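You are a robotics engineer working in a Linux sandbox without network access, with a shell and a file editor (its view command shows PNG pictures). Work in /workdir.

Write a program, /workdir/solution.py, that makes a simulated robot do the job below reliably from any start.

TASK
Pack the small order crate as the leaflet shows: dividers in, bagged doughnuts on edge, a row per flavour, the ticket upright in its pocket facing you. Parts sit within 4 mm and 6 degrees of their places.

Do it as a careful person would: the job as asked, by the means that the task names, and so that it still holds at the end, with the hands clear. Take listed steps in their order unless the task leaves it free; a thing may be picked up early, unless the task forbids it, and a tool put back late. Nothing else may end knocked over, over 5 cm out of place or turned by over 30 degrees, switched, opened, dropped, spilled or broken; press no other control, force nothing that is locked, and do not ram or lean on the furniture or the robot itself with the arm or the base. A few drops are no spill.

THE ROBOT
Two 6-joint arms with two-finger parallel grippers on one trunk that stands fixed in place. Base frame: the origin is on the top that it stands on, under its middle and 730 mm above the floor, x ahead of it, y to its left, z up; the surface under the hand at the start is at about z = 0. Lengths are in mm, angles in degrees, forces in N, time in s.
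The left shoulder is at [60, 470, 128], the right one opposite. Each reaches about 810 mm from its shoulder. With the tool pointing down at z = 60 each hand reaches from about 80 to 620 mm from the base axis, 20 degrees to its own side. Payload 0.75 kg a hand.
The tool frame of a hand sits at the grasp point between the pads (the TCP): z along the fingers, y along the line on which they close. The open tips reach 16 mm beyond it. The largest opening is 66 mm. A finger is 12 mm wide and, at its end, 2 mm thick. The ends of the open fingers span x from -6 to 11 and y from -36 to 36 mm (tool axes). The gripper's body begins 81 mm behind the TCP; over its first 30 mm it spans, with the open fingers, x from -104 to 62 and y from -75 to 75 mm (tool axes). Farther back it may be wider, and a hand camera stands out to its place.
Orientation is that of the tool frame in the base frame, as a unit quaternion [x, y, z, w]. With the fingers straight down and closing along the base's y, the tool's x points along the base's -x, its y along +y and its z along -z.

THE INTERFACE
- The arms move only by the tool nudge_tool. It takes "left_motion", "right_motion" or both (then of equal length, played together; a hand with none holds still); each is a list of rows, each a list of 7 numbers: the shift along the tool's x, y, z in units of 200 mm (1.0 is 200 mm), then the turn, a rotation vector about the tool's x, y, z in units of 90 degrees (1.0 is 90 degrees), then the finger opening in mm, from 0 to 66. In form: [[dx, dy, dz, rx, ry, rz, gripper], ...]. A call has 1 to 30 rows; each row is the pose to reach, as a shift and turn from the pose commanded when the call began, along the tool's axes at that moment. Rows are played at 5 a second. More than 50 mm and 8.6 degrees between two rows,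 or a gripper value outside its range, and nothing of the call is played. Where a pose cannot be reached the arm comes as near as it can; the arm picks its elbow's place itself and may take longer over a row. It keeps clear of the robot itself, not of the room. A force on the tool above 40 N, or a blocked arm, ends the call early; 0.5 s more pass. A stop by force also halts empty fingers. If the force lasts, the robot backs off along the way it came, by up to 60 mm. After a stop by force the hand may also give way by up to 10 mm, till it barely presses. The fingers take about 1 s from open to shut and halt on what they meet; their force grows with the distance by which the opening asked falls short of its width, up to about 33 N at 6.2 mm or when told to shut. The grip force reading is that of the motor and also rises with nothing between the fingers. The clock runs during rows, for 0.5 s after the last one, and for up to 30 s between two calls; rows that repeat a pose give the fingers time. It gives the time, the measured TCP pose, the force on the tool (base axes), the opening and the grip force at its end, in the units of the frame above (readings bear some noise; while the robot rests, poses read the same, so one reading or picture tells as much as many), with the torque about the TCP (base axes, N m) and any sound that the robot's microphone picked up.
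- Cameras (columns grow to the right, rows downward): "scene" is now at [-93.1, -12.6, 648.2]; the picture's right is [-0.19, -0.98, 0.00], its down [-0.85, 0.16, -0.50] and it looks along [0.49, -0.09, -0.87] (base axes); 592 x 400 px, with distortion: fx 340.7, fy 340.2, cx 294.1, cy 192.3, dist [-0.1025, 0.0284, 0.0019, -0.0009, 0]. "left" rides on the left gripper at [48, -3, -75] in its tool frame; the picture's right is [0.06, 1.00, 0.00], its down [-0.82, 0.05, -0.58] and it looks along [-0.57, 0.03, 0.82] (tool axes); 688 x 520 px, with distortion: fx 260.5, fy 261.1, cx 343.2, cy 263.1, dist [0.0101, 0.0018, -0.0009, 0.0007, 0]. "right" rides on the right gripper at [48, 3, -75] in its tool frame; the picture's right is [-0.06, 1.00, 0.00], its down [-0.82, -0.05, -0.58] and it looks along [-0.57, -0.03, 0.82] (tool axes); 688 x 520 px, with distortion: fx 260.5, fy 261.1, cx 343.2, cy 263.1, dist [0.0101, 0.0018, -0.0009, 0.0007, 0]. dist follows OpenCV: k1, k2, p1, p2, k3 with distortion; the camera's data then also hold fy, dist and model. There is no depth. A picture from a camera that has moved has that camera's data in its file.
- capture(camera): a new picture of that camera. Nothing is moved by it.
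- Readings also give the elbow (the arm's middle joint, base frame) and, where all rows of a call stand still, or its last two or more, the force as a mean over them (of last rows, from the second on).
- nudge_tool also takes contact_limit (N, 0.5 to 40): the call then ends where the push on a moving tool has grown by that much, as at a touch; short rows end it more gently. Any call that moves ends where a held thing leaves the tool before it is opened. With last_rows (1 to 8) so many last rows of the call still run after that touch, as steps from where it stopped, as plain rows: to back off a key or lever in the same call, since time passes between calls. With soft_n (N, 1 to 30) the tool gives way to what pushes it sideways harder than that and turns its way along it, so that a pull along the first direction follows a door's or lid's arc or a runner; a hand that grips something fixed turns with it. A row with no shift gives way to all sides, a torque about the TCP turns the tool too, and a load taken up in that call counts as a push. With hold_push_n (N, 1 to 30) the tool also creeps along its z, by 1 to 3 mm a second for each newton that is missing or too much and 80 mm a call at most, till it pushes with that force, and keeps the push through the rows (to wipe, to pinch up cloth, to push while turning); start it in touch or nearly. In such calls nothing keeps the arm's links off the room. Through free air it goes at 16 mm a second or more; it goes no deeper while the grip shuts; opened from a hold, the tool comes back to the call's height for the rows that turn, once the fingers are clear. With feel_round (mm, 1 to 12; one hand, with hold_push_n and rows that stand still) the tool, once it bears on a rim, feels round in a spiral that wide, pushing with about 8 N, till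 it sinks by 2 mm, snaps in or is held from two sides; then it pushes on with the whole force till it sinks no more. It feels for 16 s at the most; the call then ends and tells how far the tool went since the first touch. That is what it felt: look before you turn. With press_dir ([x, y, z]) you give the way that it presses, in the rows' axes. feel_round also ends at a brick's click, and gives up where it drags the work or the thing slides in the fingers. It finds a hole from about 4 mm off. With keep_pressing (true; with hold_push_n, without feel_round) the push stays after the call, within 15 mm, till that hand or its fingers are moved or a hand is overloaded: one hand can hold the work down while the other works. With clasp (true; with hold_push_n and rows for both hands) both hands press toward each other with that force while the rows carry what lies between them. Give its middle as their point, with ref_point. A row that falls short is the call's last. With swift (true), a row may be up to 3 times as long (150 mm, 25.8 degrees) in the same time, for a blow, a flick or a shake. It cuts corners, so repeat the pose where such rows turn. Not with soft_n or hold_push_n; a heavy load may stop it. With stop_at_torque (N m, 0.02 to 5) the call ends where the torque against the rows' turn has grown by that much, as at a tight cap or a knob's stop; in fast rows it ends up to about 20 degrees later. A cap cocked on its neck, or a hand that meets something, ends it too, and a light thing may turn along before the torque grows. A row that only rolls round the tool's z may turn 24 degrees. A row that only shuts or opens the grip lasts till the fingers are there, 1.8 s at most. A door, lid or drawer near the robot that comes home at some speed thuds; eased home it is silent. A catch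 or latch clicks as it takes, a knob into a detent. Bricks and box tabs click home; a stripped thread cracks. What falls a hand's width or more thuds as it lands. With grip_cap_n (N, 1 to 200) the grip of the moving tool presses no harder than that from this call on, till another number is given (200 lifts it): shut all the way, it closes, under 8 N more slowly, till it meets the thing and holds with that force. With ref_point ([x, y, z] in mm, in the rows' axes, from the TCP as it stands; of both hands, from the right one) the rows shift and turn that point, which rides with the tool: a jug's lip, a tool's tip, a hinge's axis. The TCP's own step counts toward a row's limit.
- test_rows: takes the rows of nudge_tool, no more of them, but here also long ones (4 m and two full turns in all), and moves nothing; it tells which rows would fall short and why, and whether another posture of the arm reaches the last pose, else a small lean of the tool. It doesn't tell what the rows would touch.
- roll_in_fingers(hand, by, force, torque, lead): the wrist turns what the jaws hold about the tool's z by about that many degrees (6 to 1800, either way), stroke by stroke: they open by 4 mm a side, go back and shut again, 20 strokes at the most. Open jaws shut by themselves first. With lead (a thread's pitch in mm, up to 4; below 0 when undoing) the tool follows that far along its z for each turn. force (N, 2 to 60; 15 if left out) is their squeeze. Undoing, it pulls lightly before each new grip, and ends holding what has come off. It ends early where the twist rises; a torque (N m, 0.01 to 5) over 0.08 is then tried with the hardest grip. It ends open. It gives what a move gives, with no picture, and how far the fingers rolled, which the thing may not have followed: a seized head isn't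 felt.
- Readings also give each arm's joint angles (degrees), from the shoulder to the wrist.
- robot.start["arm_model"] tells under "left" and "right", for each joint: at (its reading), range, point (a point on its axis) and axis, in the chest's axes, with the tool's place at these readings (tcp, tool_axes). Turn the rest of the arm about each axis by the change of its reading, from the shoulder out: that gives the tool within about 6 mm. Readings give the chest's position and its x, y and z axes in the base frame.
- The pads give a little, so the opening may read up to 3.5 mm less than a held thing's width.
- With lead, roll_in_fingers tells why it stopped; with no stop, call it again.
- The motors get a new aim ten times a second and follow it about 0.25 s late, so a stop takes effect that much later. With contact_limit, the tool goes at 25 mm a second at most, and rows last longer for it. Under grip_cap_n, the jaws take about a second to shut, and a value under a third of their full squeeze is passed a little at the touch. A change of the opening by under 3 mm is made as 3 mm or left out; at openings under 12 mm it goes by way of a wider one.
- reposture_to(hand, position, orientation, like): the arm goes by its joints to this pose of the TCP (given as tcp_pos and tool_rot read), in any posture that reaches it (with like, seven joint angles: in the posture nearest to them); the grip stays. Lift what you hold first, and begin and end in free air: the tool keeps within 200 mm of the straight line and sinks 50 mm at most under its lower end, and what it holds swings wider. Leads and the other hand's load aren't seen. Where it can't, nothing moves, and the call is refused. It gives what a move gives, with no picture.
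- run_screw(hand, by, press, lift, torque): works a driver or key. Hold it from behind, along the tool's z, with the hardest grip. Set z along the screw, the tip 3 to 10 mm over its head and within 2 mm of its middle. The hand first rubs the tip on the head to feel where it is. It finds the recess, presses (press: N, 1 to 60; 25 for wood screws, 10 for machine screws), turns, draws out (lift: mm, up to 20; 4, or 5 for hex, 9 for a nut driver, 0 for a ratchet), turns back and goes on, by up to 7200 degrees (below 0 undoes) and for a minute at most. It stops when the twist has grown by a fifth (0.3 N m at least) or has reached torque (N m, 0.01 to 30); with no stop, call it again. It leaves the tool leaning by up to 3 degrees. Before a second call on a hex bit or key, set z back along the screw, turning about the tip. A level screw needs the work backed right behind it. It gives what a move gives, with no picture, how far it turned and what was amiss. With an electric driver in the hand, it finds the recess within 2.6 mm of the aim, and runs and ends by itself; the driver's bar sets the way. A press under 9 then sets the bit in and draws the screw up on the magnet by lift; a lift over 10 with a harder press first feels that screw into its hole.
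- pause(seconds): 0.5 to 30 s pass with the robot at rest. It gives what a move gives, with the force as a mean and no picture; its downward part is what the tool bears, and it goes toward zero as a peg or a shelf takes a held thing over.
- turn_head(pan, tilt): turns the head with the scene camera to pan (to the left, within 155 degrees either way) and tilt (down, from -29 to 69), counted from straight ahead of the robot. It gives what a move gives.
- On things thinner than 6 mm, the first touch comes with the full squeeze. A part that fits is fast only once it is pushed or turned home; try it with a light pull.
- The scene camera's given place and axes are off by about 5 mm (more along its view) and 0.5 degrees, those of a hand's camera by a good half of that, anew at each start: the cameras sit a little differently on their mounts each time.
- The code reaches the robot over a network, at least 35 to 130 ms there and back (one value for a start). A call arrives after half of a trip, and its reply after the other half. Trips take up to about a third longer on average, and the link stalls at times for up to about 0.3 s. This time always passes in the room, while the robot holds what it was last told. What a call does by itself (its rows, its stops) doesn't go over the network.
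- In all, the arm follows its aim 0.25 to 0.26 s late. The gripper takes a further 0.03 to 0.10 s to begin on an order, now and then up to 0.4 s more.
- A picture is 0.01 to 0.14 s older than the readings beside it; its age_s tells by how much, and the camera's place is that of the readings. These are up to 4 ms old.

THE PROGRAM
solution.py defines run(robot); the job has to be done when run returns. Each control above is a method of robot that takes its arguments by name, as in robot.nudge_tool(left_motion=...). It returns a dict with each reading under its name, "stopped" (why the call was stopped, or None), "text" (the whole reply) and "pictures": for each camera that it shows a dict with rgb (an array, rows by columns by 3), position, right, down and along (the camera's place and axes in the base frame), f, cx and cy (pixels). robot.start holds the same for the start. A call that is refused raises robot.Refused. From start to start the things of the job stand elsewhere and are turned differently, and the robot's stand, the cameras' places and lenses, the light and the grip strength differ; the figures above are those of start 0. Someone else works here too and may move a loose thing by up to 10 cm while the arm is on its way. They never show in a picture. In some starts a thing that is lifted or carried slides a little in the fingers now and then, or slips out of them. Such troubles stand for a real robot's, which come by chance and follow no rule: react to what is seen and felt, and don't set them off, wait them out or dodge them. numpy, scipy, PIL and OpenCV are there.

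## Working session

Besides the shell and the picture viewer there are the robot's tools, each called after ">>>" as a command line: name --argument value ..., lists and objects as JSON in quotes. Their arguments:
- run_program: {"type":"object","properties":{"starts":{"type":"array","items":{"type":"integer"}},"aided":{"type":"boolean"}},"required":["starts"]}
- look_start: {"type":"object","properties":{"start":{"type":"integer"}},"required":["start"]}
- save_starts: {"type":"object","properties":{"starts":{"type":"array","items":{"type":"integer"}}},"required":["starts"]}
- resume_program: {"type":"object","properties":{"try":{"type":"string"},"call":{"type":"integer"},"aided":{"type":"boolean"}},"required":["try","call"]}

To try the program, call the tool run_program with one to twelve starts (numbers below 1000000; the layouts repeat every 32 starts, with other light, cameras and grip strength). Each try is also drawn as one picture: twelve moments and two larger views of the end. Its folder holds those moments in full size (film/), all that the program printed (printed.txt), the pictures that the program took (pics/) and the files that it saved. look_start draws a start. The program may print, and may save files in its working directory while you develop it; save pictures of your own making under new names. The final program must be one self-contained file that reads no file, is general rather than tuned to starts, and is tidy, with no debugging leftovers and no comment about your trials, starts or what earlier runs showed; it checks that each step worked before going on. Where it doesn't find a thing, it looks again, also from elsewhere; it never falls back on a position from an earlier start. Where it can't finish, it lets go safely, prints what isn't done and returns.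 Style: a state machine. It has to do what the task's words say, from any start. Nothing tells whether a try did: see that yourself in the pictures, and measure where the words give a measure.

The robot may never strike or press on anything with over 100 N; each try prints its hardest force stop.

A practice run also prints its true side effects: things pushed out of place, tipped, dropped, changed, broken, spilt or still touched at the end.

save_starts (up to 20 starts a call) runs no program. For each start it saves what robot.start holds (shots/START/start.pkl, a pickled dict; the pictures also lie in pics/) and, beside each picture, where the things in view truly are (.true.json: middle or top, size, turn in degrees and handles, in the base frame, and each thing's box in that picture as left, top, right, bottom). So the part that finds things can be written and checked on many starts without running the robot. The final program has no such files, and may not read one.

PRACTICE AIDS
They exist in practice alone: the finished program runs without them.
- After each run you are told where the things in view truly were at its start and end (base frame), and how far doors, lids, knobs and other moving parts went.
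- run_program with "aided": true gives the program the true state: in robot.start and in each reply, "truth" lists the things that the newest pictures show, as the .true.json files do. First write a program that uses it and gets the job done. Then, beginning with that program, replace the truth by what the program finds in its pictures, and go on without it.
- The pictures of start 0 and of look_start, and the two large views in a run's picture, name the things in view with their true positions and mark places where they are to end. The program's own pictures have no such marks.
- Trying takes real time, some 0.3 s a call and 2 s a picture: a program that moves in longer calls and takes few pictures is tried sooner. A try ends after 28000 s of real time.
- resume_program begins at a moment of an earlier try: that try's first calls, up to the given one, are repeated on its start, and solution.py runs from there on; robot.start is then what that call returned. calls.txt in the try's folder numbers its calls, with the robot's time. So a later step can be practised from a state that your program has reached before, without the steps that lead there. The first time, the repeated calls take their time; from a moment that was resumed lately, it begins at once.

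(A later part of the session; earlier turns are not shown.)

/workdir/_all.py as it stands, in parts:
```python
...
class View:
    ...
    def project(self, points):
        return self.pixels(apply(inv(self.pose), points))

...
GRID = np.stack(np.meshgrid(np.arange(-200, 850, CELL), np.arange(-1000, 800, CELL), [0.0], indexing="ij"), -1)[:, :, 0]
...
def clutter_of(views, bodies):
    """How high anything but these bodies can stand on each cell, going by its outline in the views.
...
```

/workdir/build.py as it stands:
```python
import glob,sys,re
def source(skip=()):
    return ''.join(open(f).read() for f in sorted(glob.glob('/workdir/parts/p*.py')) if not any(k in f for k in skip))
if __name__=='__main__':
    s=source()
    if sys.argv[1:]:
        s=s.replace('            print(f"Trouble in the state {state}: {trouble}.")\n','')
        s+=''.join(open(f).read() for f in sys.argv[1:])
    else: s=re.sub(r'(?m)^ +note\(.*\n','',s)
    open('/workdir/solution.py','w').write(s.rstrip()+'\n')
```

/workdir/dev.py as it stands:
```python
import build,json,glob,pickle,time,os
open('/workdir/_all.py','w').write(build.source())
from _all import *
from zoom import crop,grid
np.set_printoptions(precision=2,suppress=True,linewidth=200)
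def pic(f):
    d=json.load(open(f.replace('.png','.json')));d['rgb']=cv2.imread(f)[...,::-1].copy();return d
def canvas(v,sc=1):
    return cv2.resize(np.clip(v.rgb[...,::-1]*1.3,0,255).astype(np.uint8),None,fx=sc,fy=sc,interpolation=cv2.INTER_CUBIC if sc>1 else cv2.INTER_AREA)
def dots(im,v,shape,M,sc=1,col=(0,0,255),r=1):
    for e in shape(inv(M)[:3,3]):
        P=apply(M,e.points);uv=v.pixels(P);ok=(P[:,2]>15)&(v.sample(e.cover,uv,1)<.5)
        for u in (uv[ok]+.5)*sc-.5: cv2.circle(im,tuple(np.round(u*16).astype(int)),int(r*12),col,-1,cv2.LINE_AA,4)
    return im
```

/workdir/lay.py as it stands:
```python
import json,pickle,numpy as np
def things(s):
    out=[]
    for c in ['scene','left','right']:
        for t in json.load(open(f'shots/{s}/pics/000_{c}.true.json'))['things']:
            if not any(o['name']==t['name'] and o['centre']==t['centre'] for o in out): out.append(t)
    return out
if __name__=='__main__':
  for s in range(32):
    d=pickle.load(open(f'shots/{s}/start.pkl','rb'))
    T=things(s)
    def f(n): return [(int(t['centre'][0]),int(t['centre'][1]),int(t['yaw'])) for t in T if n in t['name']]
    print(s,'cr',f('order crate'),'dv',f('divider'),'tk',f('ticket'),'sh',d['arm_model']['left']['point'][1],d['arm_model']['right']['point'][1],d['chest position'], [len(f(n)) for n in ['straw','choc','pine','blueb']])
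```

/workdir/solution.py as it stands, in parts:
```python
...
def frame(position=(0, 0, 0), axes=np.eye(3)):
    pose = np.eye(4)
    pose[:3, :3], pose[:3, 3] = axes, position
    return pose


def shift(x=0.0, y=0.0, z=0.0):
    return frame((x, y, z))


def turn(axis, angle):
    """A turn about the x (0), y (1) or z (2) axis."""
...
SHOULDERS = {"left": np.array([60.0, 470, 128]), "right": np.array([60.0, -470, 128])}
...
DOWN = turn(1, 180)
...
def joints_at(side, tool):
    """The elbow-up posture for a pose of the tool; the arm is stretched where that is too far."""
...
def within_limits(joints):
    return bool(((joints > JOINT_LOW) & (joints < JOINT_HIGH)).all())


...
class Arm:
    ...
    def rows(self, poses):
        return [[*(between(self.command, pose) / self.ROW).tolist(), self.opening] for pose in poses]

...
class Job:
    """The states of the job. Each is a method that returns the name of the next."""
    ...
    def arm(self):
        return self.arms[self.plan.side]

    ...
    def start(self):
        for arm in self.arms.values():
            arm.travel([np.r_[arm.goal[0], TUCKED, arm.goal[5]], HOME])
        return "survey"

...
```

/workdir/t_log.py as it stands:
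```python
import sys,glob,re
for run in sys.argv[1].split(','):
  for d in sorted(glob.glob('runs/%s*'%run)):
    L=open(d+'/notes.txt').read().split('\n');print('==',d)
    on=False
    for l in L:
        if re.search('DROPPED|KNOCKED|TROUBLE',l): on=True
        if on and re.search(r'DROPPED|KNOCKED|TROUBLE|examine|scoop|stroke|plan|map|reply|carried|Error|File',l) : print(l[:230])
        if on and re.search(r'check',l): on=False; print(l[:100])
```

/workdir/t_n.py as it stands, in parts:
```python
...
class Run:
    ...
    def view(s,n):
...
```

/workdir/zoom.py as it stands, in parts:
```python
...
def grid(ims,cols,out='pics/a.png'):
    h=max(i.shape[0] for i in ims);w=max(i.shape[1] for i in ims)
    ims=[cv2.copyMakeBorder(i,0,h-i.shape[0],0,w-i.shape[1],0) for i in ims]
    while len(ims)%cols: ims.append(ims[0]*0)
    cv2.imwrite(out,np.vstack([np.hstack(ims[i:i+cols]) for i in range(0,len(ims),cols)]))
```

```bash
cd /workdir && cat t_room.py; cat t_plan.py | head -40
```

```text
from dev import *
from lay import things
import sys
from multiprocessing import Pool
DOUGHNUT=box(36,20.5,-36,36)
def scene(s):
    v=View('scene',pic(f'shots/{s}/pics/000_scene.png'),Balance());c=find_crate(v)
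    B=[(box(125,100,0,73),c)]+[(TRAY,f.pose) for f in find_trays(v,c)]+[(DIVIDER,f.pose) for f in find_dividers(v,2)[:2]]+[(TICKET,f.pose) for f in find_tickets(v)[:1]]
    B+=[(TICKET_BLOCK,p) for b,p in B if b is TICKET]+[(DIVIDER_HOLDER,p@shift(y=20)) for b,p in B if b is DIVIDER][:1]
    B+=[(DOUGHNUT,f.pose) for fl in FLAVOURS for f in find_doughnuts(v,fl)]
    t0=time.time();C=clutter_of([v],B);t1=time.time();R=Room(C,B);t2=time.time()
    im=cv2.applyColorMap((np.clip(R.heights,0,300)**.6/300**.6*255).astype(np.uint8),cv2.COLORMAP_TURBO)[::-1,::-1].copy();cv2.putText(im,str(s),(330,15),0,.5,(255,255,255))
    print(s,'%.2f %.2f'%(t1-t0,t2-t1));return im
if __name__=='__main__':
    with Pool(2) as p: grid(p.map(scene,list(map(int,sys.argv[1:]))),3)
from dev import *
from lay import things
import sys
from multiprocessing import Pool
def desc(p):
    if p.side is None: return 'NONE'
    T=p.hold.tool;lean=np.degrees(np.arctan2(T[2,0],-T[2,2]))*-1
    return '%s%d%s%s'%(p.side[0],round(lean),'' if p.hold.square else 't','' if p.place else '>')+('(%.0f)'%p.cost if p.cost>2.5 else '')
def world(s):
    v=View('scene',pic(f'shots/{s}/pics/000_scene.png'),Balance());c=find_crate(v);T=things(s)
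    B=[(KINDS['crate'].body,c)]+[(TRAY,f.pose) for f in find_trays(v,c)]+[(DIVIDER,f.pose) for f in find_dividers(v,2)[:2]]+[(TICKET,f.pose) for f in find_tickets(v)[:1]]
    B+=[(TICKET_BLOCK,p) for b,p in B if b is TICKET]+[(DIVIDER_HOLDER,p@shift(y=20)) for b,p in B if b is DIVIDER][:1]
    B+=[(DOUGHNUT,f.pose) for fl in FLAVOURS for f in find_doughnuts(v,fl)]
    C=clutter_of([v],B);C[:,260:]=np.minimum(C[:,260:],np.where(GRID[:,260:,0]<200,10,np.where(GRID[:,260:,0]<400,30,130)))
    return C,[(b,p) for b,p in B if b is TRAY or b is TICKET_BLOCK or b is DIVIDER_HOLDER],T
def one(s):
    C,B,T=W[s];P=[];t0=time.time()
    for t in T:
        n=t['name'];k=[k for k in KINDS if k+' doughnut' in n or n.endswith(k)]
        if k and k[0]=='crate': crate=standing(*t['centre'][:2],0,t['yaw'])@shift(y=-3.5)
        elif k: P.append(Part(KINDS[k[0]],standing(*t['centre'],t['yaw']+90*(k[0]=='divider'))))
    o='%2d'%s
    if abs(yaw_of(crate)+90)>20: crate=standing(260,np.mean([p[1,3] for b,p in B if b is TRAY]) if sum(b is TRAY for b,p in B)==2 else -50,0,-90);o+='*'
    cal=Calibration({});done=[]
    for step in STEPS:
        step=list(step);o+=' |'
        for _ in range(7):
            if not step: break
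            pl=Planner(cal,Room(C,B+[(p.kind.body,p.pose) for p in P]+[(q,crate) for q in CRATE_PIECES]),[])
            plan=pl.next_move([p for p in P if p.kind is step[0].kind],step,crate);o+=' '+desc(plan)
            if plan.side is None: break
            if plan.cost>5: o+='@%d,%d'%(*plan.part.pose[:2,3],)
            if plan.place: P.remove(plan.part);step=[q for q in step if q is not plan.place]
            else: plan.part.pose=plan.goal
    return o+' %.0fs'%(time.time()-t0)
if not os.path.exists('world.pkl'):
    with Pool(2) as p: W=p.map(world,range(32))
    pickle.dump([(C,[({8:0}.get(0,[k for k in('TRAY','TICKET_BLOCK','DIVIDER_HOLDER') if np.array_equal(globals()[k],b)][0]),p) for b,p in B],T) for C,B,T in W],open('world.pkl','wb'))
W=[(C,[(globals()[k],p) for k,p in B],T) for C,B,T in pickle.load(open('world.pkl','rb'))]
if __name__=='__main__':
```

```bash
cd /workdir && export OMP_NUM_THREADS=1 OPENBLAS_NUM_THREADS=1 && cat > t_wall2.py <<'E'
from t_n import *
ims=[]
for run in sys.argv[1:]:
    R=Run(run)
    ns=[n for n,(c,f) in R.files.items() if c=='scene'][:3]
    vs=[R.view(n) for n in ns]
    for v in vs:
        if v.pose is None: v.pose=v.stated
    C=clutter_of(vs,[])
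    room=C<1000
    print(run,'wall y',GRID[...,1][room].min(),'far',GRID[...,0][room].max(), 'table end', GRID[...,1][(C==0)].min())
    v=vs[2];im=canvas(v,2)
    for y in range(-700,-549,25):
        q=(v.project(np.array([(x,y,-730.) for x in range(-400,0,50)]))+.5)*2-.5;cv2.polylines(im,[q.astype(np.int32)],False,(0,0,255) if y%50 else (255,0,0),1)
    ims.append(im)
grid(ims,1)
E
python t_wall2.py 040_start12 040_start21
```

```text
040_start12 wall y -605.0 far 785.0 table end -585.0
040_start21 wall y -600.0 far 810.0 table end -580.0
```

View /workdir/pics/a.png

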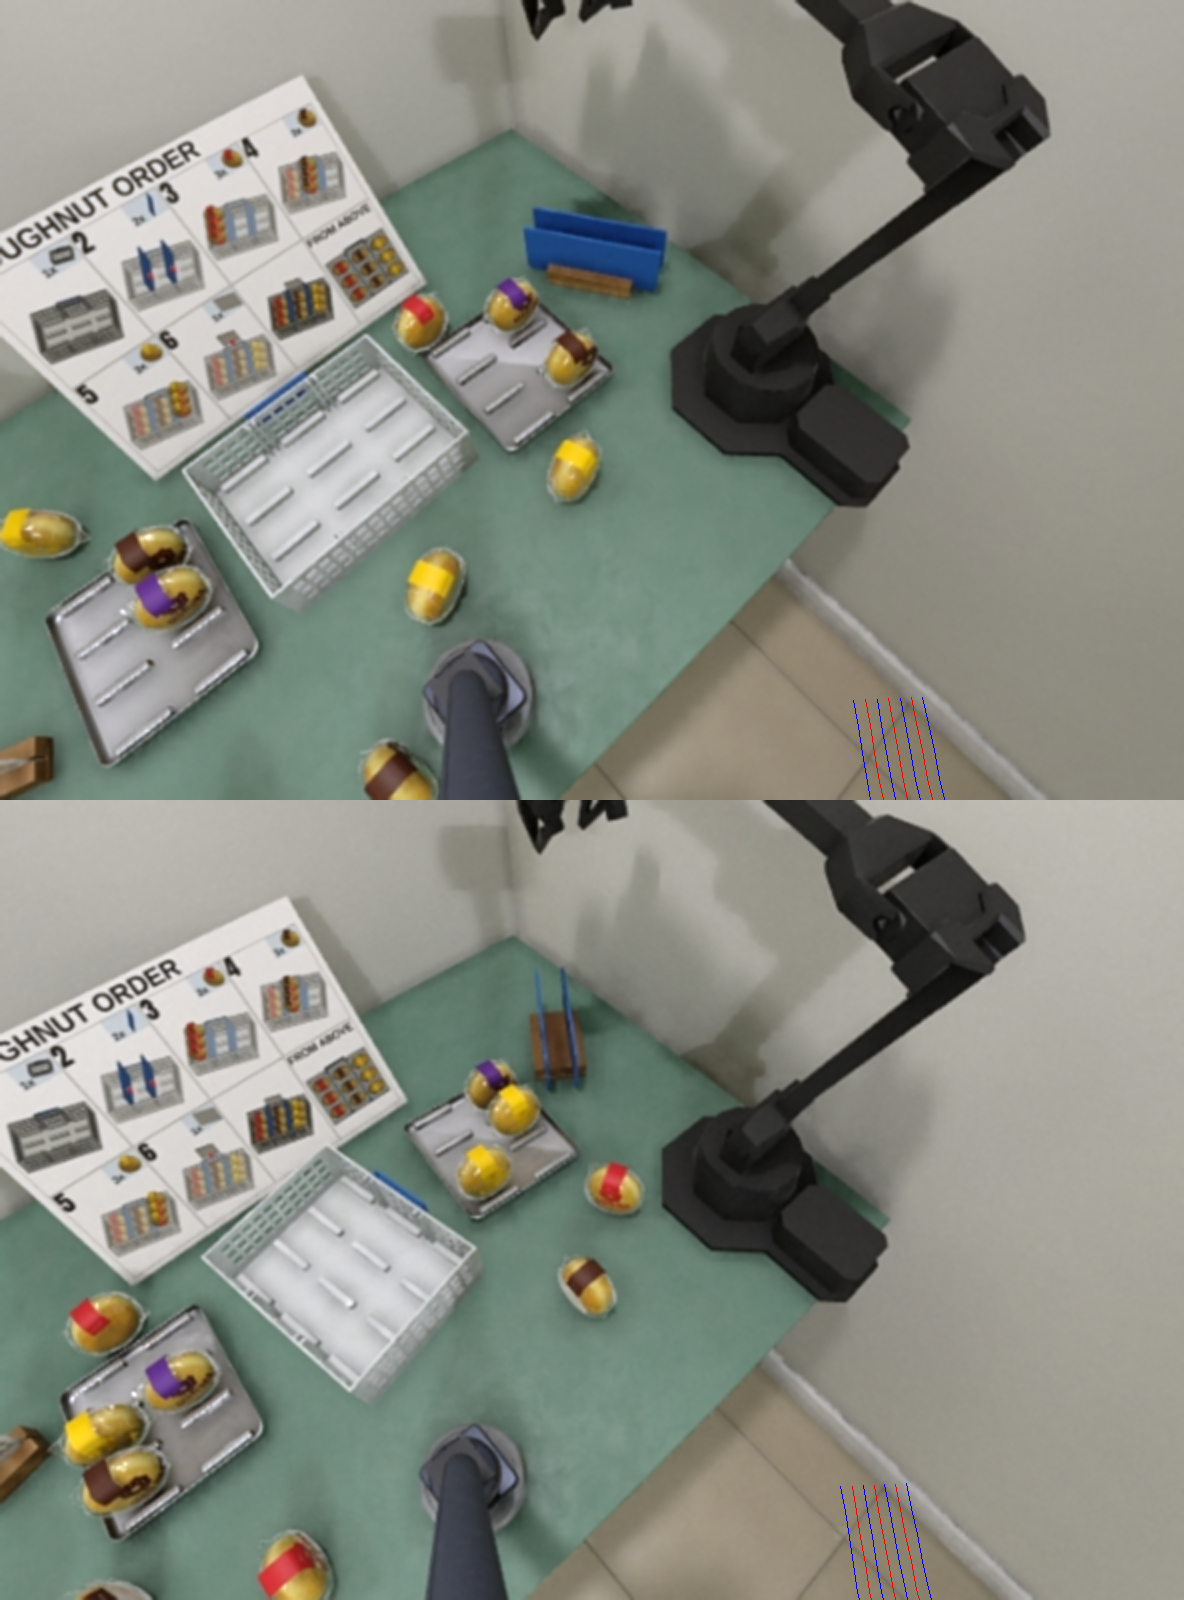

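```bash
cd /workdir && export OMP_NUM_THREADS=1 OPENBLAS_NUM_THREADS=1 && sed -i 's/if v.pose is None: v.pose=v.stated/v.pose=v.stated/; s/ims.append(im)/ims.append(im[400:,700:])/; s/grid(ims,1)/grid(ims,2)/' t_wall2.py && python t_wall2.py 040_start12 040_start21
```

```text
040_start12 wall y -605.0 far 710.0 table end -585.0
040_start21 wall y -605.0 far 720.0 table end -585.0
```

View /workdir/pics/a.png

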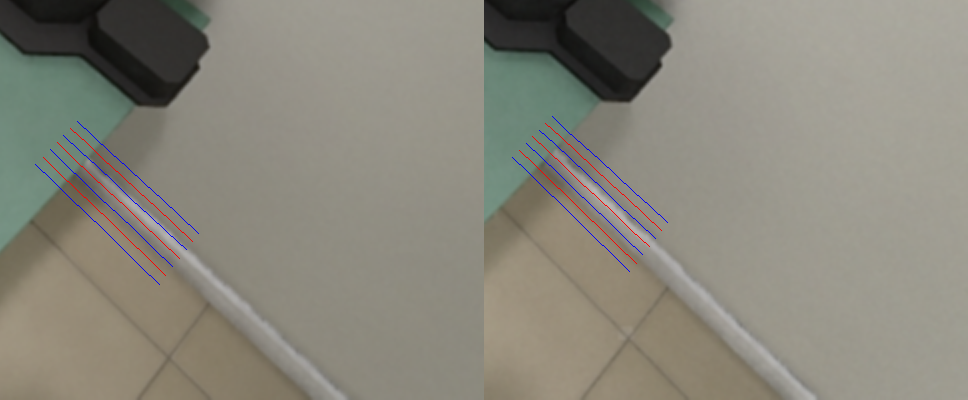

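```bash
cd /workdir && python t_log.py 040 | grep -v "reply\|map susp" | cut -c1-215 | sed 's/array//g; s/true-err.*//' | awk '/==/{n=0} {n++; if(n<62) print}' | head -200
```

```text
== runs/040_start12
KNOCKED [ 403.1 -206.1   36. ]
[157] TROUBLE approach: the strawberry is not where it was
[171] examine strawberry [ 387.6 -188.6] score 0.43 share 0.54 (([ 391.5, -209.4,   26.3]), ([-6.7, 83.5, 54.6]), 'TRUE [ 392. -211.   28.] tilt 60 yaw 90.0')
[171] plan strawberry [ 391.5 -209.4] right lean 0 False scoop rest 1 cost 4.2 [ 490. -370.] 
[179] stroke [  8.1 -22.6  16.6  -1.6   0.9   0.3]
[181] scoop 64.2
[184] scoop 38.0
[194] examine strawberry [ 391.4 -208.8] score 0.44 share 0.58 (([ 372.7, -198.3,   23.5]), ([-2.9, 87.5, 48.2]), 'TRUE [ 373. -199.   27.] tilt 66 yaw 92.0')
[194] plan strawberry [ 372.7 -198.3] right lean 0 False scoop rest 1 cost 4.2 [ 490. -370.] 
[202] stroke [  6.2 -23.7  13.   -1.7   1.    0.1]
[204] scoop 64.5
[207] scoop 35.5
[217] examine strawberry [ 373.1 -198.5] score 0.43 share 0.54 (([ 354. , -186.5,   21.6]), ([12.9, 94.2, 30.9]), 'TRUE [ 354. -188.   26.] tilt 74 yaw 91.0')
[217] plan strawberry [ 354.  -186.5] right lean 0 False scoop rest 1 cost 4.4 [ 490. -370.] 
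[225] stroke [-26.5   8.7  13.5  -1.1   0.7  -0. ]
[227] scoop 65.8
[230] scoop 22.5
[240] examine strawberry [ 353.8 -188.2] score 0.36 share 0.50 (([ 366.4, -213.5,   17. ]), ([-5.9, 93.5, 34.9]), 'TRUE [ 365. -214.   21.] tilt 90 yaw 94.0')
[240] plan strawberry [ 366.4 -213.5] right lean 0 False scoop rest 1 cost 4.8 [ 490. -370.] 
[248] stroke [31.3 -1.1  5.7 -0.8  0.2  0.4]
[250] scoop 65.5
[253] scoop 28.0
[263] examine strawberry [ 366.6 -212.9] score 0.39 share 0.53 (([ 360.6, -183.8,   18. ]), ([  5.6,  99.2, -11.2]), 'TRUE [ 362. -185.   21.] tilt 90 yaw 96.0')
[263] plan strawberry [ 360.6 -183.8] right lean 0 False scoop rest 1 cost 4.5 [ 490. -370.] 
[271] stroke [-0.7 22.1 35.8 -0.2 -0.3  0.1]
[273] scoop 56.2
[275] scoop 53.5
[279] carried 
[291] examine strawberry [ 489.6 -369.5] score 0.46 share 0.52 (([ 491.4, -371.7,   37.1]), ([-3.9,  1.9, 99.9]), 'TRUE [ 491. -372.   36.] tilt 0 yaw 179.0')
[291] plan strawberry [ 491.4 -371.7] right lean 10 True grasp rest 1 cost 0.1 the near strawberry doughnut 
[318] check the near strawberry doughnut 0.44 score 0.33 [-1.5  1.2  0.5] 
[320] TROUBLE approach: the chocolate is not where it was
[334] examine chocolate [ 197.8 -322.6] score 0.48 share 0.54 (([ 193.4, -321.3,   38. ]), ([-4.2,  1.3, 99.9]), 'TRUE [ 193. -321.   40.] tilt 0 yaw -82.0')
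[334] plan chocolate [331.3 183.7] left lean 0 True grasp rest 1 cost 0.0 the near chocolate doughnut 
[366] check the near chocolate doughnut 0.47 score 0.40 [ 0.2 -0.2  0.4] 
[372] TROUBLE grasp: the right arm was stopped (stopped: stopped in row 5 (right hand): the arm was blocked (upper arm on something outside); the commanded pose is now the measured one)
[375] TROUBLE recover: the right arm was stopped (stopped: stopped in row 9 (right hand): the arm was blocked (upper arm on something outside); the commanded pose is now the measured one)
[390] examine chocolate [ 197.6 -321.7] score 0.46 share 0.52 (([ 193.8, -321.2,   38.2]), ([-3.4, -3.5, 99.9]), 'TRUE [ 193. -321.   40.] tilt 0 yaw -82.0')
[390] plan chocolate [ 193.8 -321.2] right lean 0 True grasp rest 1 cost 0.2 the middle chocolate doughnut 
[394] TROUBLE grasp: the right arm was stopped (stopped: stopped in row 6 (right hand): the arm was blocked (upper arm on something outside); the commanded pose is now the measured one)
[450] examine chocolate [ 197.6 -321.5] score 0.47 share 0.53 (([ 193.1, -321.4,   38. ]), ([-3.6,  0.1, 99.9]), 'TRUE [ 193. -321.   40.] tilt 0 yaw -82.0')
[450] plan chocolate [ 193.1 -321.4] right lean 0 True grasp rest 1 cost 0.2 the middle chocolate doughnut 
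[454] TROUBLE grasp: the right arm was stopped (stopped: stopped in row 5 (right hand): the arm was blocked (upper arm on something outside); the commanded pose is now the measured one)
[457] TROUBLE recover: the right arm was stopped (stopped: stopped in row 8 (right hand): the arm was blocked (upper arm on something outside); the commanded pose is now the measured one)
[511] examine chocolate [ 197.4 -321.5] score 0.50 share 0.55 (([ 193. , -319.2,   37.9]), ([ 2.6, -6.2, 99.8]), 'TRUE [ 193. -321.   40.] tilt 0 yaw -82.0')
[511] plan chocolate [ 193.  -319.2] right lean 0 True grasp rest 1 cost 0.2 the middle chocolate doughnut 
[515] TROUBLE grasp: the right arm was stopped (stopped: stopped in row 7 (right hand): the arm was blocked (upper arm on something outside); the commanded pose is now the measured one)
[518] TROUBLE recover: the right arm was stopped (stopped: stopped in row 9 (right hand): the arm was blocked (upper arm on something outside); the commanded pose is now the measured one)
  File "solution.py", line 2104, in run
  File "solution.py", line 2031, in run
    note(job, "TROUBLE", None, f"{state}: {trouble}")
  File "solution.py", line 2089, in note
    if job.total > 16 or job.troubles > 5: raise SystemError("dev limit")
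SystemError: dev limit
== runs/040_start21
KNOCKED [ 146.2 -321.2   36. ]
[165] TROUBLE approach: the strawberry is not where it was
[181] TROUBLE examine: the right arm was stopped (right hand out of reach, approached as far as the arm can: row 2 (row 2: the arm would meet the robot's body; short by 14.0 mm and 1.0 degrees))
[198] TROUBLE examine: the right arm was stopped (right hand out of reach, approached as far as the arm can: row 2 (row 2: the arm would meet the robot's body; short by 13.0 mm and 1.0 degrees))
[250] TROUBLE examine: the right arm was stopped (stopped: stopped in row 23 (right hand): the arm was blocked (upper arm on something outside); the commanded pose is now the measured one)
[300] TROUBLE examine: the right arm was stopped (stopped: stopped in row 24 (right hand): the arm was blocked (upper arm on something outside); the commanded pose is now the measured one)
[350] TROUBLE examine: the right arm was stopped (stopped: stopped in row 23 (right hand): the arm was blocked (upper arm on something outside); the commanded pose is now the measured one)
[400] TROUBLE examine: the right arm was stopped (stopped: stopped in row 23 (right hand): the arm was blocked (upper arm on something outside); the commanded pose is now the measured one)
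  File "solution.py", line 2104, in run
  File "solution.py", line 2031, in run
    note(job, "TROUBLE", None, f"{state}: {trouble}")
  File "solution.py", line 2089, in note
    if job.total > 16 or job.troubles > 5: raise SystemError("dev limit")
SystemError: dev limit
== runs/040_start23
KNOCKED [ 363.1 -483.6   40. ]
[113] TROUBLE approach: the strawberry is not where it was
[127] examine strawberry [ 345.5 -462.9] score 0.55 share 0.62 (([ 345.3, -484.2,   29.1]), ([ 2.4, 89.4, 44.7]), 'TRUE [ 355. -480.   32.] tilt 61 yaw -88.0')
[127] plan strawberry [ 345.3 -484.2] right lean 0 False scoop rest 1 cost 5.1 [ 430. -700.] 
[135] stroke [ -6.1 -25.6  10.2  -1.4  -0.1   0.3]
[137] scoop 60.9
[139] scoop 14.3
[149] examine strawberry [ 342.9 -484.4] score 0.53 share 0.59 (([ 317.2, -492.8,   30.4]), ([ 4.4, 83.7, 54.6]), 'TRUE [ 326. -489.   32.] tilt 61 yaw -83.0')
[149] plan strawberry [ 317.2 -492.8] right lean 0 False scoop rest 1 cost 5.2 [ 430. -700.] 
[157] stroke [ -5.9 -23.9  14.9  -1.2  -0.4   0.2]
[159] scoop 65.3
[162] scoop 41.8
[166] TROUBLE set_down: the strawberry has left the fingers
[183] examine strawberry [ 438.  -699.8] score 0.05 share 0.13 (([ 366.4, -606.8,   75. ]), ([-70.3,   0.3, -71.1]), 'TRUE [ 303. -499.   32.] tilt 62 yaw -82.0')
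[189] examine chocolate [ 545.1 -532.8] score 0.08 share 0.21 (([ 525.7, -500.5,   32.9]), ([88.2, 46.4, -8.2]), 'TRUE [ 272. -585.   40.] tilt 0 yaw -80.0')
[196] examine chocolate [ 243.3 -650.6] score 0.37 share 0.46 (([ 261.9, -587.8,   37.1]), ([ 2.8,  2.4, 99.9]), 'TRUE [ 272. -585.   40.] tilt 0 yaw -80.0')
[203] examine strawberry [ 268.2 -586.4] score 0.41 share 0.47 (([ 292.8, -501.4,   28.4]), ([ 3.2, 92.4, 38. ]), 'TRUE [ 303. -499.   32.] tilt 62 yaw -82.0')
[203] plan strawberry [ 292.8 -501.4] right lean 0 False scoop rest 1 cost 5.9 [ 520. -670.] 
[211] stroke [-19.1 -17.8   9.2  -1.9  -0.5  -0.3]
[213] scoop 58.8
[216] scoop 47.3
[219] TROUBLE scoop: the right arm was stopped (stopped: stopped in row 5 (right hand): the held thing left the tool; the commanded pose is now the measured one)
[276] examine strawberry [ 296.3 -508.5] score 0.46 share 0.57 (([ 294. , -520.8,   39.2]), ([-5.5,  4.4, 99.8]), 'TRUE [ 305. -517.   40.] tilt 0 yaw -81.0')
[276] plan strawberry [ 404.2 -247.5] right lean 0 True grasp rest 1 cost 0.0 the middle strawberry doughnut 
[302] check the middle strawberry doughnut 0.40 score 0.36 [ 2.  -0.2 -0.3] 
KNOCKED [105.7 -82.9  36. ]
[368] TROUBLE approach: the chocolate is not where it was
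[383] examine chocolate [  80.9 -122.8] score 0.61 share 0.69 (([  74.4, -123.9,   34.4]), ([  2.7,  -0.2, 100. ]), 'TRUE [  81. -127.   36.] tilt 0 yaw -33.0')
[389] examine pineapple [105.7 -82.9] score 0.06 share 0.18 (([  71.4, -133.1,   64.7]), ([-70.8,  -7.3, -70.2]), 'TRUE [ 418. -168.   36.] tilt 0 yaw -173.0')
[397] examine pineapple [277.  171.4] score 0.08 share 0.25 (([303.9, 174.8,  19.1]), ([  -0.9,   -2.5, -100. ]), 'TRUE [ 418. -168.   36.] tilt 0 yaw -173.0')
[403] examine pineapple [226.3 291.5] score 0.16 share 0.36 (([300.9, 195.6,  21.3]), ([-88. ,  46.9,   7.9]), 'TRUE [ 418. -168.   36.] tilt 0 yaw -173.0')
[413] examine pineapple [ 174.  -518.1] score 0.44 share 0.51 (([ 177.6, -526.2,   30.8]), ([ 0.7, -4.6, 99.9]), 'TRUE [ 184. -523.   36.] tilt 0 yaw 77.0')
[413] plan chocolate [ 261.9 -587.8] right lean 0 True grasp rest 1 cost 0.0 the middle chocolate doughnut 
[441] check the middle chocolate doughnut 0.39 score 0.37 [-0.5 -0.2 -1.3] 
KNOCKED [181.  142.5  36. ]
[478] TROUBLE approach: the chocolate is not where it was
[494] examine chocolate [107.9 118.6] score 0.57 share 0.65 (([100.3, 120.6,  21.5]), ([-8.2, 99.6,  2.9]), 'TRUE [105. 118.  21.] tilt 90 yaw 107.0')
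[494] plan chocolate [100.3 120.6] left lean 0 False scoop rest 1 cost 3.6 [130.  80.] 
[502] stroke [-3.4 20.7 29.3  1.1 -2.1 -0.3]
[504] scoop 56.8
[506] scoop 55.4
[510] carried 
[525] examine chocolate [123.5  80.7] score 0.64 share 0.72 (([121.9,  77.3,  37.5]), ([ 7.4,  2. , 99.7]), 'TRUE [128.  76.  36.] tilt 0 yaw -144.0')
[525] plan chocolate [121.9  77.3] right lean 10 True grasp rest 1 cost 0.1 the near chocolate doughnut 
[554] check the near chocolate doughnut 0.42 score 0.31 [-1.2 -0.2 -0.4] 
KNOCKED [ 417.2 -352.8   36. ]
[562] TROUBLE approach: the pineapple is not where it was
[576] examine pineapple [ 447.9 -416.1] score 0.56 share 0.63 (([ 442.5, -420.9,   35.4]), ([ -3. ,   0.6, 100. ]), 'TRUE [ 451. -419.   36.] tilt 0 yaw -164.0')
[576] plan pineapple [ 412.6 -171.5] right lean 0 True grasp rest 1 cost 0.0 the near pineapple doughnut 
[602] check the near pineapple doughnut 0.49 score 0.47 [ 1.8 -0.3 -0.5] 
[744] TROUBLE choose: no arm can make the next move
[761] examine pineapple [ 174.  -518.4] score 0.48 share 0.55 (([ 176.9, -525.6,   31.3]), ([  0.9,  -2.9, 100. ]), 'TRUE [ 184. -523.   36.] tilt 0 yaw 77.0')
[761] plan pineapple [ 176.9 -525.6] right lean 10 True grasp rest 1 cost 37.2 the middle pineapple doughnut 
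[764] TROUBLE choose: no arm can make the next move
[781] examine pineapple [ 179.2 -515.8] score 0.47 share 0.54 (([ 177.1, -525. ,   30.8]), ([ -1.6,   0.2, 100. ]), 'TRUE [ 184. -523.   36.] tilt 0 yaw 77.0')
[781] plan pineapple [ 177.1 -525. ] right lean 20 True grasp rest 1 cost 35.8 the middle pineapple doughnut 
[784] TROUBLE choose: no arm can make the next move
[840] examine pineapple [ 175.2 -520. ] score 0.45 share 0.52 (([ 176.6, -525.5,   31.1]), ([ -0.7,   2.7, 100. ]), 'TRUE [ 184. -523.   36.] tilt 0 yaw 77.0')
[840] plan pineapple [ 176.6 -525.5] right lean 30 True grasp rest 1 cost 36.6 the middle pineapple doughnut 
[843] TROUBLE choose: no arm can make the next move
== runs/040_start7
KNOCKED [128.3 239.6  36. ]
[86] TROUBLE approach: the strawberry is not where it was
[101] examine strawberry [ 70.1 247.1] score 0.55 share 0.61 (([ 68.6, 248. ,  34.6]), ([ 5. ,  0.1, 99.9]), 'TRUE [ 68. 251.  36.] tilt 0 yaw -97.0')
[101] plan strawberry [153.5  61.9] left lean 0 True grasp rest 1 cost 0.0 the near strawberry doughnut 
[128] check the near strawberry doughnut 0.55 score 0.52 [-0.7  0.5 -0. ] 
KNOCKED [ 68.6 248.   36. ]
[136] TROUBLE approach: the strawberry is not where it was
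[151] examine strawberry [127.2 240.8] score 0.57 share 0.66 (([126.8, 240. ,  35.5]), ([ 5.9, -2.8, 99.8]), 'TRUE [127. 244.  36.] tilt 0 yaw -96.0')
[151] plan strawberry [126.8 240. ] left lean 0 True grasp rest 1 cost 0.0 the middle strawberry doughnut 
[179] check the middle strawberry doughnut 0.45 score 0.38 [ 0.5  0.7 -0.5] 
KNOCKED [178.5 -89.   36. ]
[216] TROUBLE approach: the chocolate is not where it was
[230] examine chocolate [ 117.3 -148.6] score 0.51 share 0.61 (([ 116.4, -153.9,   18.9]), ([ 4. , 99.9, -1.8]), 'TRUE [ 118. -155.   21.] tilt 90 yaw 133.0')
[230] plan chocolate [ 116.4 -153.9] right lean 0 False scoop rest 1 cost 3.8 [  70. -130.] 
[238] stroke [ 1.3 22.8 34.9 -0.2  0.3  0. ]
[240] scoop 54.5
[242] scoop 53.4
[246] carried 
[258] examine chocolate [  69.3 -129.9] score 0.57 share 0.64 (([  73.4, -128.6,   35.3]), ([ -1. ,  -2.3, 100. ]), 'TRUE [  73. -130.   36.] tilt 0 yaw 180.0')
[258] plan chocolate [  73.4 -128.6] right lean 0 True grasp rest 1 cost 0.0 the far chocolate doughnut 
[285] check the far chocolate doughnut 0.45 score 0.44 [ 0.1 -0.5 -0. ] 
KNOCKED [387.4 335.6  36. ]
[295] TROUBLE approach: the chocolate is not where it was
[309] examine chocolate [406.4 371.1] score 0.61 share 0.67 (([420.6, 392. ,  36.7]), ([ 4.8, -2.6, 99.9]), 'TRUE [420. 393.  36.] tilt 0 yaw 150.0')
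[309] plan chocolate [275.4 217.6] left lean 20 True grasp rest 1 cost 0.3 the near chocolate doughnut 
[337] check the near chocolate doughnut 0.42 score 0.30 [-0.3 -1.9 -0.1] 
KNOCKED [420.6 392.   36.7]
[346] TROUBLE approach: the chocolate is not where it was
[360] examine chocolate [396.5 331.3] score 0.53 share 0.63 (([396.8, 329. ,  36.5]), ([  0.1,   0.9, 100. ]), 'TRUE [395. 331.  36.] tilt 0 yaw 170.0')
[360] plan chocolate [396.8 329. ] left lean 30 True grasp rest 1 cost 0.8 the middle chocolate doughnut 
[386] check the middle chocolate doughnut 0.40 score 0.27 [ 0.6  0.4 -0.6] 
```

```bash
cd /workdir && sed -n '/^def mark_strays/,$p' parts/p5*.py; grep -n "DOUGHNUT\b.*=\|DOUGHNUT_PIECES.*=\|^BUN\|^TRAY" -A1 parts/p4*.py; cat t_mov2.py
```

```text
def mark_strays(view, known):
    """Makes a map of what looks like a bun but is none of the doughnuts at these poses."""
    view.maps["stray"] = view["bun"].copy()
    for pose in known:
        if apply(inv(view.pose), pose[:3, 3])[2] > 80:
            view.maps["stray"][filled(view.rgb.shape[:2], view.project(apply(pose, 1.15 * BUN)))] = 0


STABLE_LIES = [turn(axis, angle) for axis, angle in ((0, 0), (0, 180), (0, 90), (0, -90), (1, 90), (1, -90))]
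LIES = np.array([turn(2, yaw) @ turn(axis, angle) @ turn(2, roll) for yaw in range(0, 360, 30) for axis, angle, roll in (
    (0, 0, 0), (0, 180, 0), *product((0, 1), (45, 90, 135), (0,)), (0, 90, 45), (0, 90, -45))])


def find_fallen(views, flavour, near, known):
    """The best fit of a doughnut that lies anyhow, and at any height, about a point that all the views show."""
    aside = np.arange(-90, 91, 9)
    spots = np.array(list(product(near[0] + aside, near[1] + aside, range(20, 130, 9))))
    spots = spots[norm(spots[:, None] - np.array([pose[:3, 3] for pose in [shift(z=-99), *known]]), axis=2).min(1) > 36]
    cover = 1
    for view in views:
        mark_strays(view, known)
        view.maps["cover"] = cv2.GaussianBlur(view["stray"] + 0.5 * (view["bun"] + view[flavour]), (0, 0), 12)
        cover = cover * (0.05 + view.sample("cover", view.project(spots)))
    seeds = np.array([frame(spot) @ LIES for spot in spots[np.argsort(-cover)[:80]]]).reshape(-1, 4, 4)
    seeds = seeds[np.argsort(-resemblance(views, flavour, seeds))]
    firsts = np.sort(np.unique(seeds[:, :3, :3].round(2), axis=0, return_index=True)[1])
    sights, shape, fits = [(view, inv(view.pose)) for view in views], LOOKS[flavour].shape, []
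    for seed in seeds[firsts[:40]]:
        found = track(sights, shape, seed, seed, inv(spread(10, 10, 10, 18, 18, 18)), (14, 10, 8, 5, 5, 3, 3))
        if all(norm(found.pose[:3, 3] - pose[:3, 3]) > 30 for pose in known):
            fits.append(found._replace(score=found.share * resemblance(views, flavour, found.pose)))
    return max(fits, key=lambda f: f.score, default=Fit(None, None, 0, 0))


def settled(pose):
    """The pose of a doughnut, made level if it nearly rests on one of its flat sides."""
    lie = max(STABLE_LIES, key=lambda lie: lie[2, :3] @ pose[2, :3])
    if lie[2, :3] @ pose[2, :3] < np.cos(9 * RAD):
        return pose
    lowest = -apply(lie, DOUGHNUT)[:, 2].min()
    return levelled(pose, shift(z=max(pose[2, 3], lowest)) @ lie)


def find_dividers(view, count):
    """The fits of a group of one or two dividers that stand side by side."""
    seeds = seeds_at(blobs(view, "blue", 55, 100)[:5], 46, 15)
    return search(view, LOOKS["divider pair" if count == 2 else "divider"], seeds, on_table(22, 10), 0.15, 60)


def find_tickets(view):
    seeds = seeds_at(blobs(view, "wood", 12, 500, 9000)[:10], 39, 30)
    return search(view, LOOKS["ticket in block"], seeds, on_table(15, 15), 0.3, 50)


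80:DOUGHNUT = box(36, 20.5, -36, 36)
81:DOUGHNUT_PIECES = [box(36, 20.5, -22, 22), box(36, 11, -36, 36)]    # the bag narrows toward its top and its foot
82:BUN = np.array([(radius * np.cos(angle), side * y, radius * np.sin(angle))
83-                for radius, y in ((34.0, 4), (31.5, 11), (25, 16), (15, 18.5)) for side in (-1, 1)
--
91:BUN_SKIN = np.array([(point, unit(point * [1, 3, 1])) for point in BUN[::4] if abs(point[0]) > BAND_HALF_WIDTH + 4 or point[2] < 12])
92-
--
111:TRAY = box(86, 95, 4, 16)
112-
from t_mov import *
import t_mov
def job(a):
    s,x,y,yaw=a
    C,B,T=W[s];P=[]
    for t in T:
        n=t['name'];k=[k for k in KINDS if k+' doughnut' in n or n.endswith(k)]
        if k and k[0]=='crate': crate=standing(*t['centre'][:2],0,t['yaw'])@shift(y=-3.5)
        elif k and k[0] in FLAVOURS: P.append(Part(KINDS[k[0]],standing(*t['centre'],t['yaw'])))
    pose=standing(x,y,21,yaw)@turn(0,90);part=min(P,key=lambda p:gap(p.pose,pose));P.remove(part);part.pose=pose
    room=Room(C,B+[(q,p.pose) for p in P for q in p.kind.pieces]+[(q,crate) for q in CRATE_PIECES])
    t_mov.setup=lambda seed:(part,room,crate)
    return trial(s)
for yaw in (-79,-30,10): print(job((23,571,-44,yaw)))
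print(job((23,600,-20,-79)))
```

```bash
cd /workdir
cat > x_self.py <<'E'
import pickle
def run(robot):
    job = Job(robot); job.start(); arm = job.arms["right"]; rnd = np.random.default_rng(1); out = []
    while len(out) < 1500:
        a = rnd.uniform(-60, 100); r = rnd.uniform(90, 230); z = rnd.uniform(20, 300)
        T = frame(SHOULDERS["right"] * (1, 1, 0)) @ turn(2, a) @ shift(r, 0, z) @ turn(0, rnd.uniform(-25, 25)) @ turn(1, rnd.uniform(-35, 40)) @ DOWN @ turn(2, rnd.uniform(-165, 165))
        j = joints_at("right", T)
        if not within_limits(j): continue
        reply = robot.test_rows(right_motion=arm.rows([T]))
        out.append((j, {k: v for k, v in reply.items() if k != "pictures"}))
    pickle.dump(out, open("self.pkl", "wb"))
    print(out[0][1], sum(any("short" in k for k in o[1]) for o in out))
E
python - <<'E'
import build,re
s=re.sub(r'(?m)^ +note\(.*\n','',build.source())+open('x_self.py').read()
open('solution.py','w').write(s)
E
```

```text
(no output)
```

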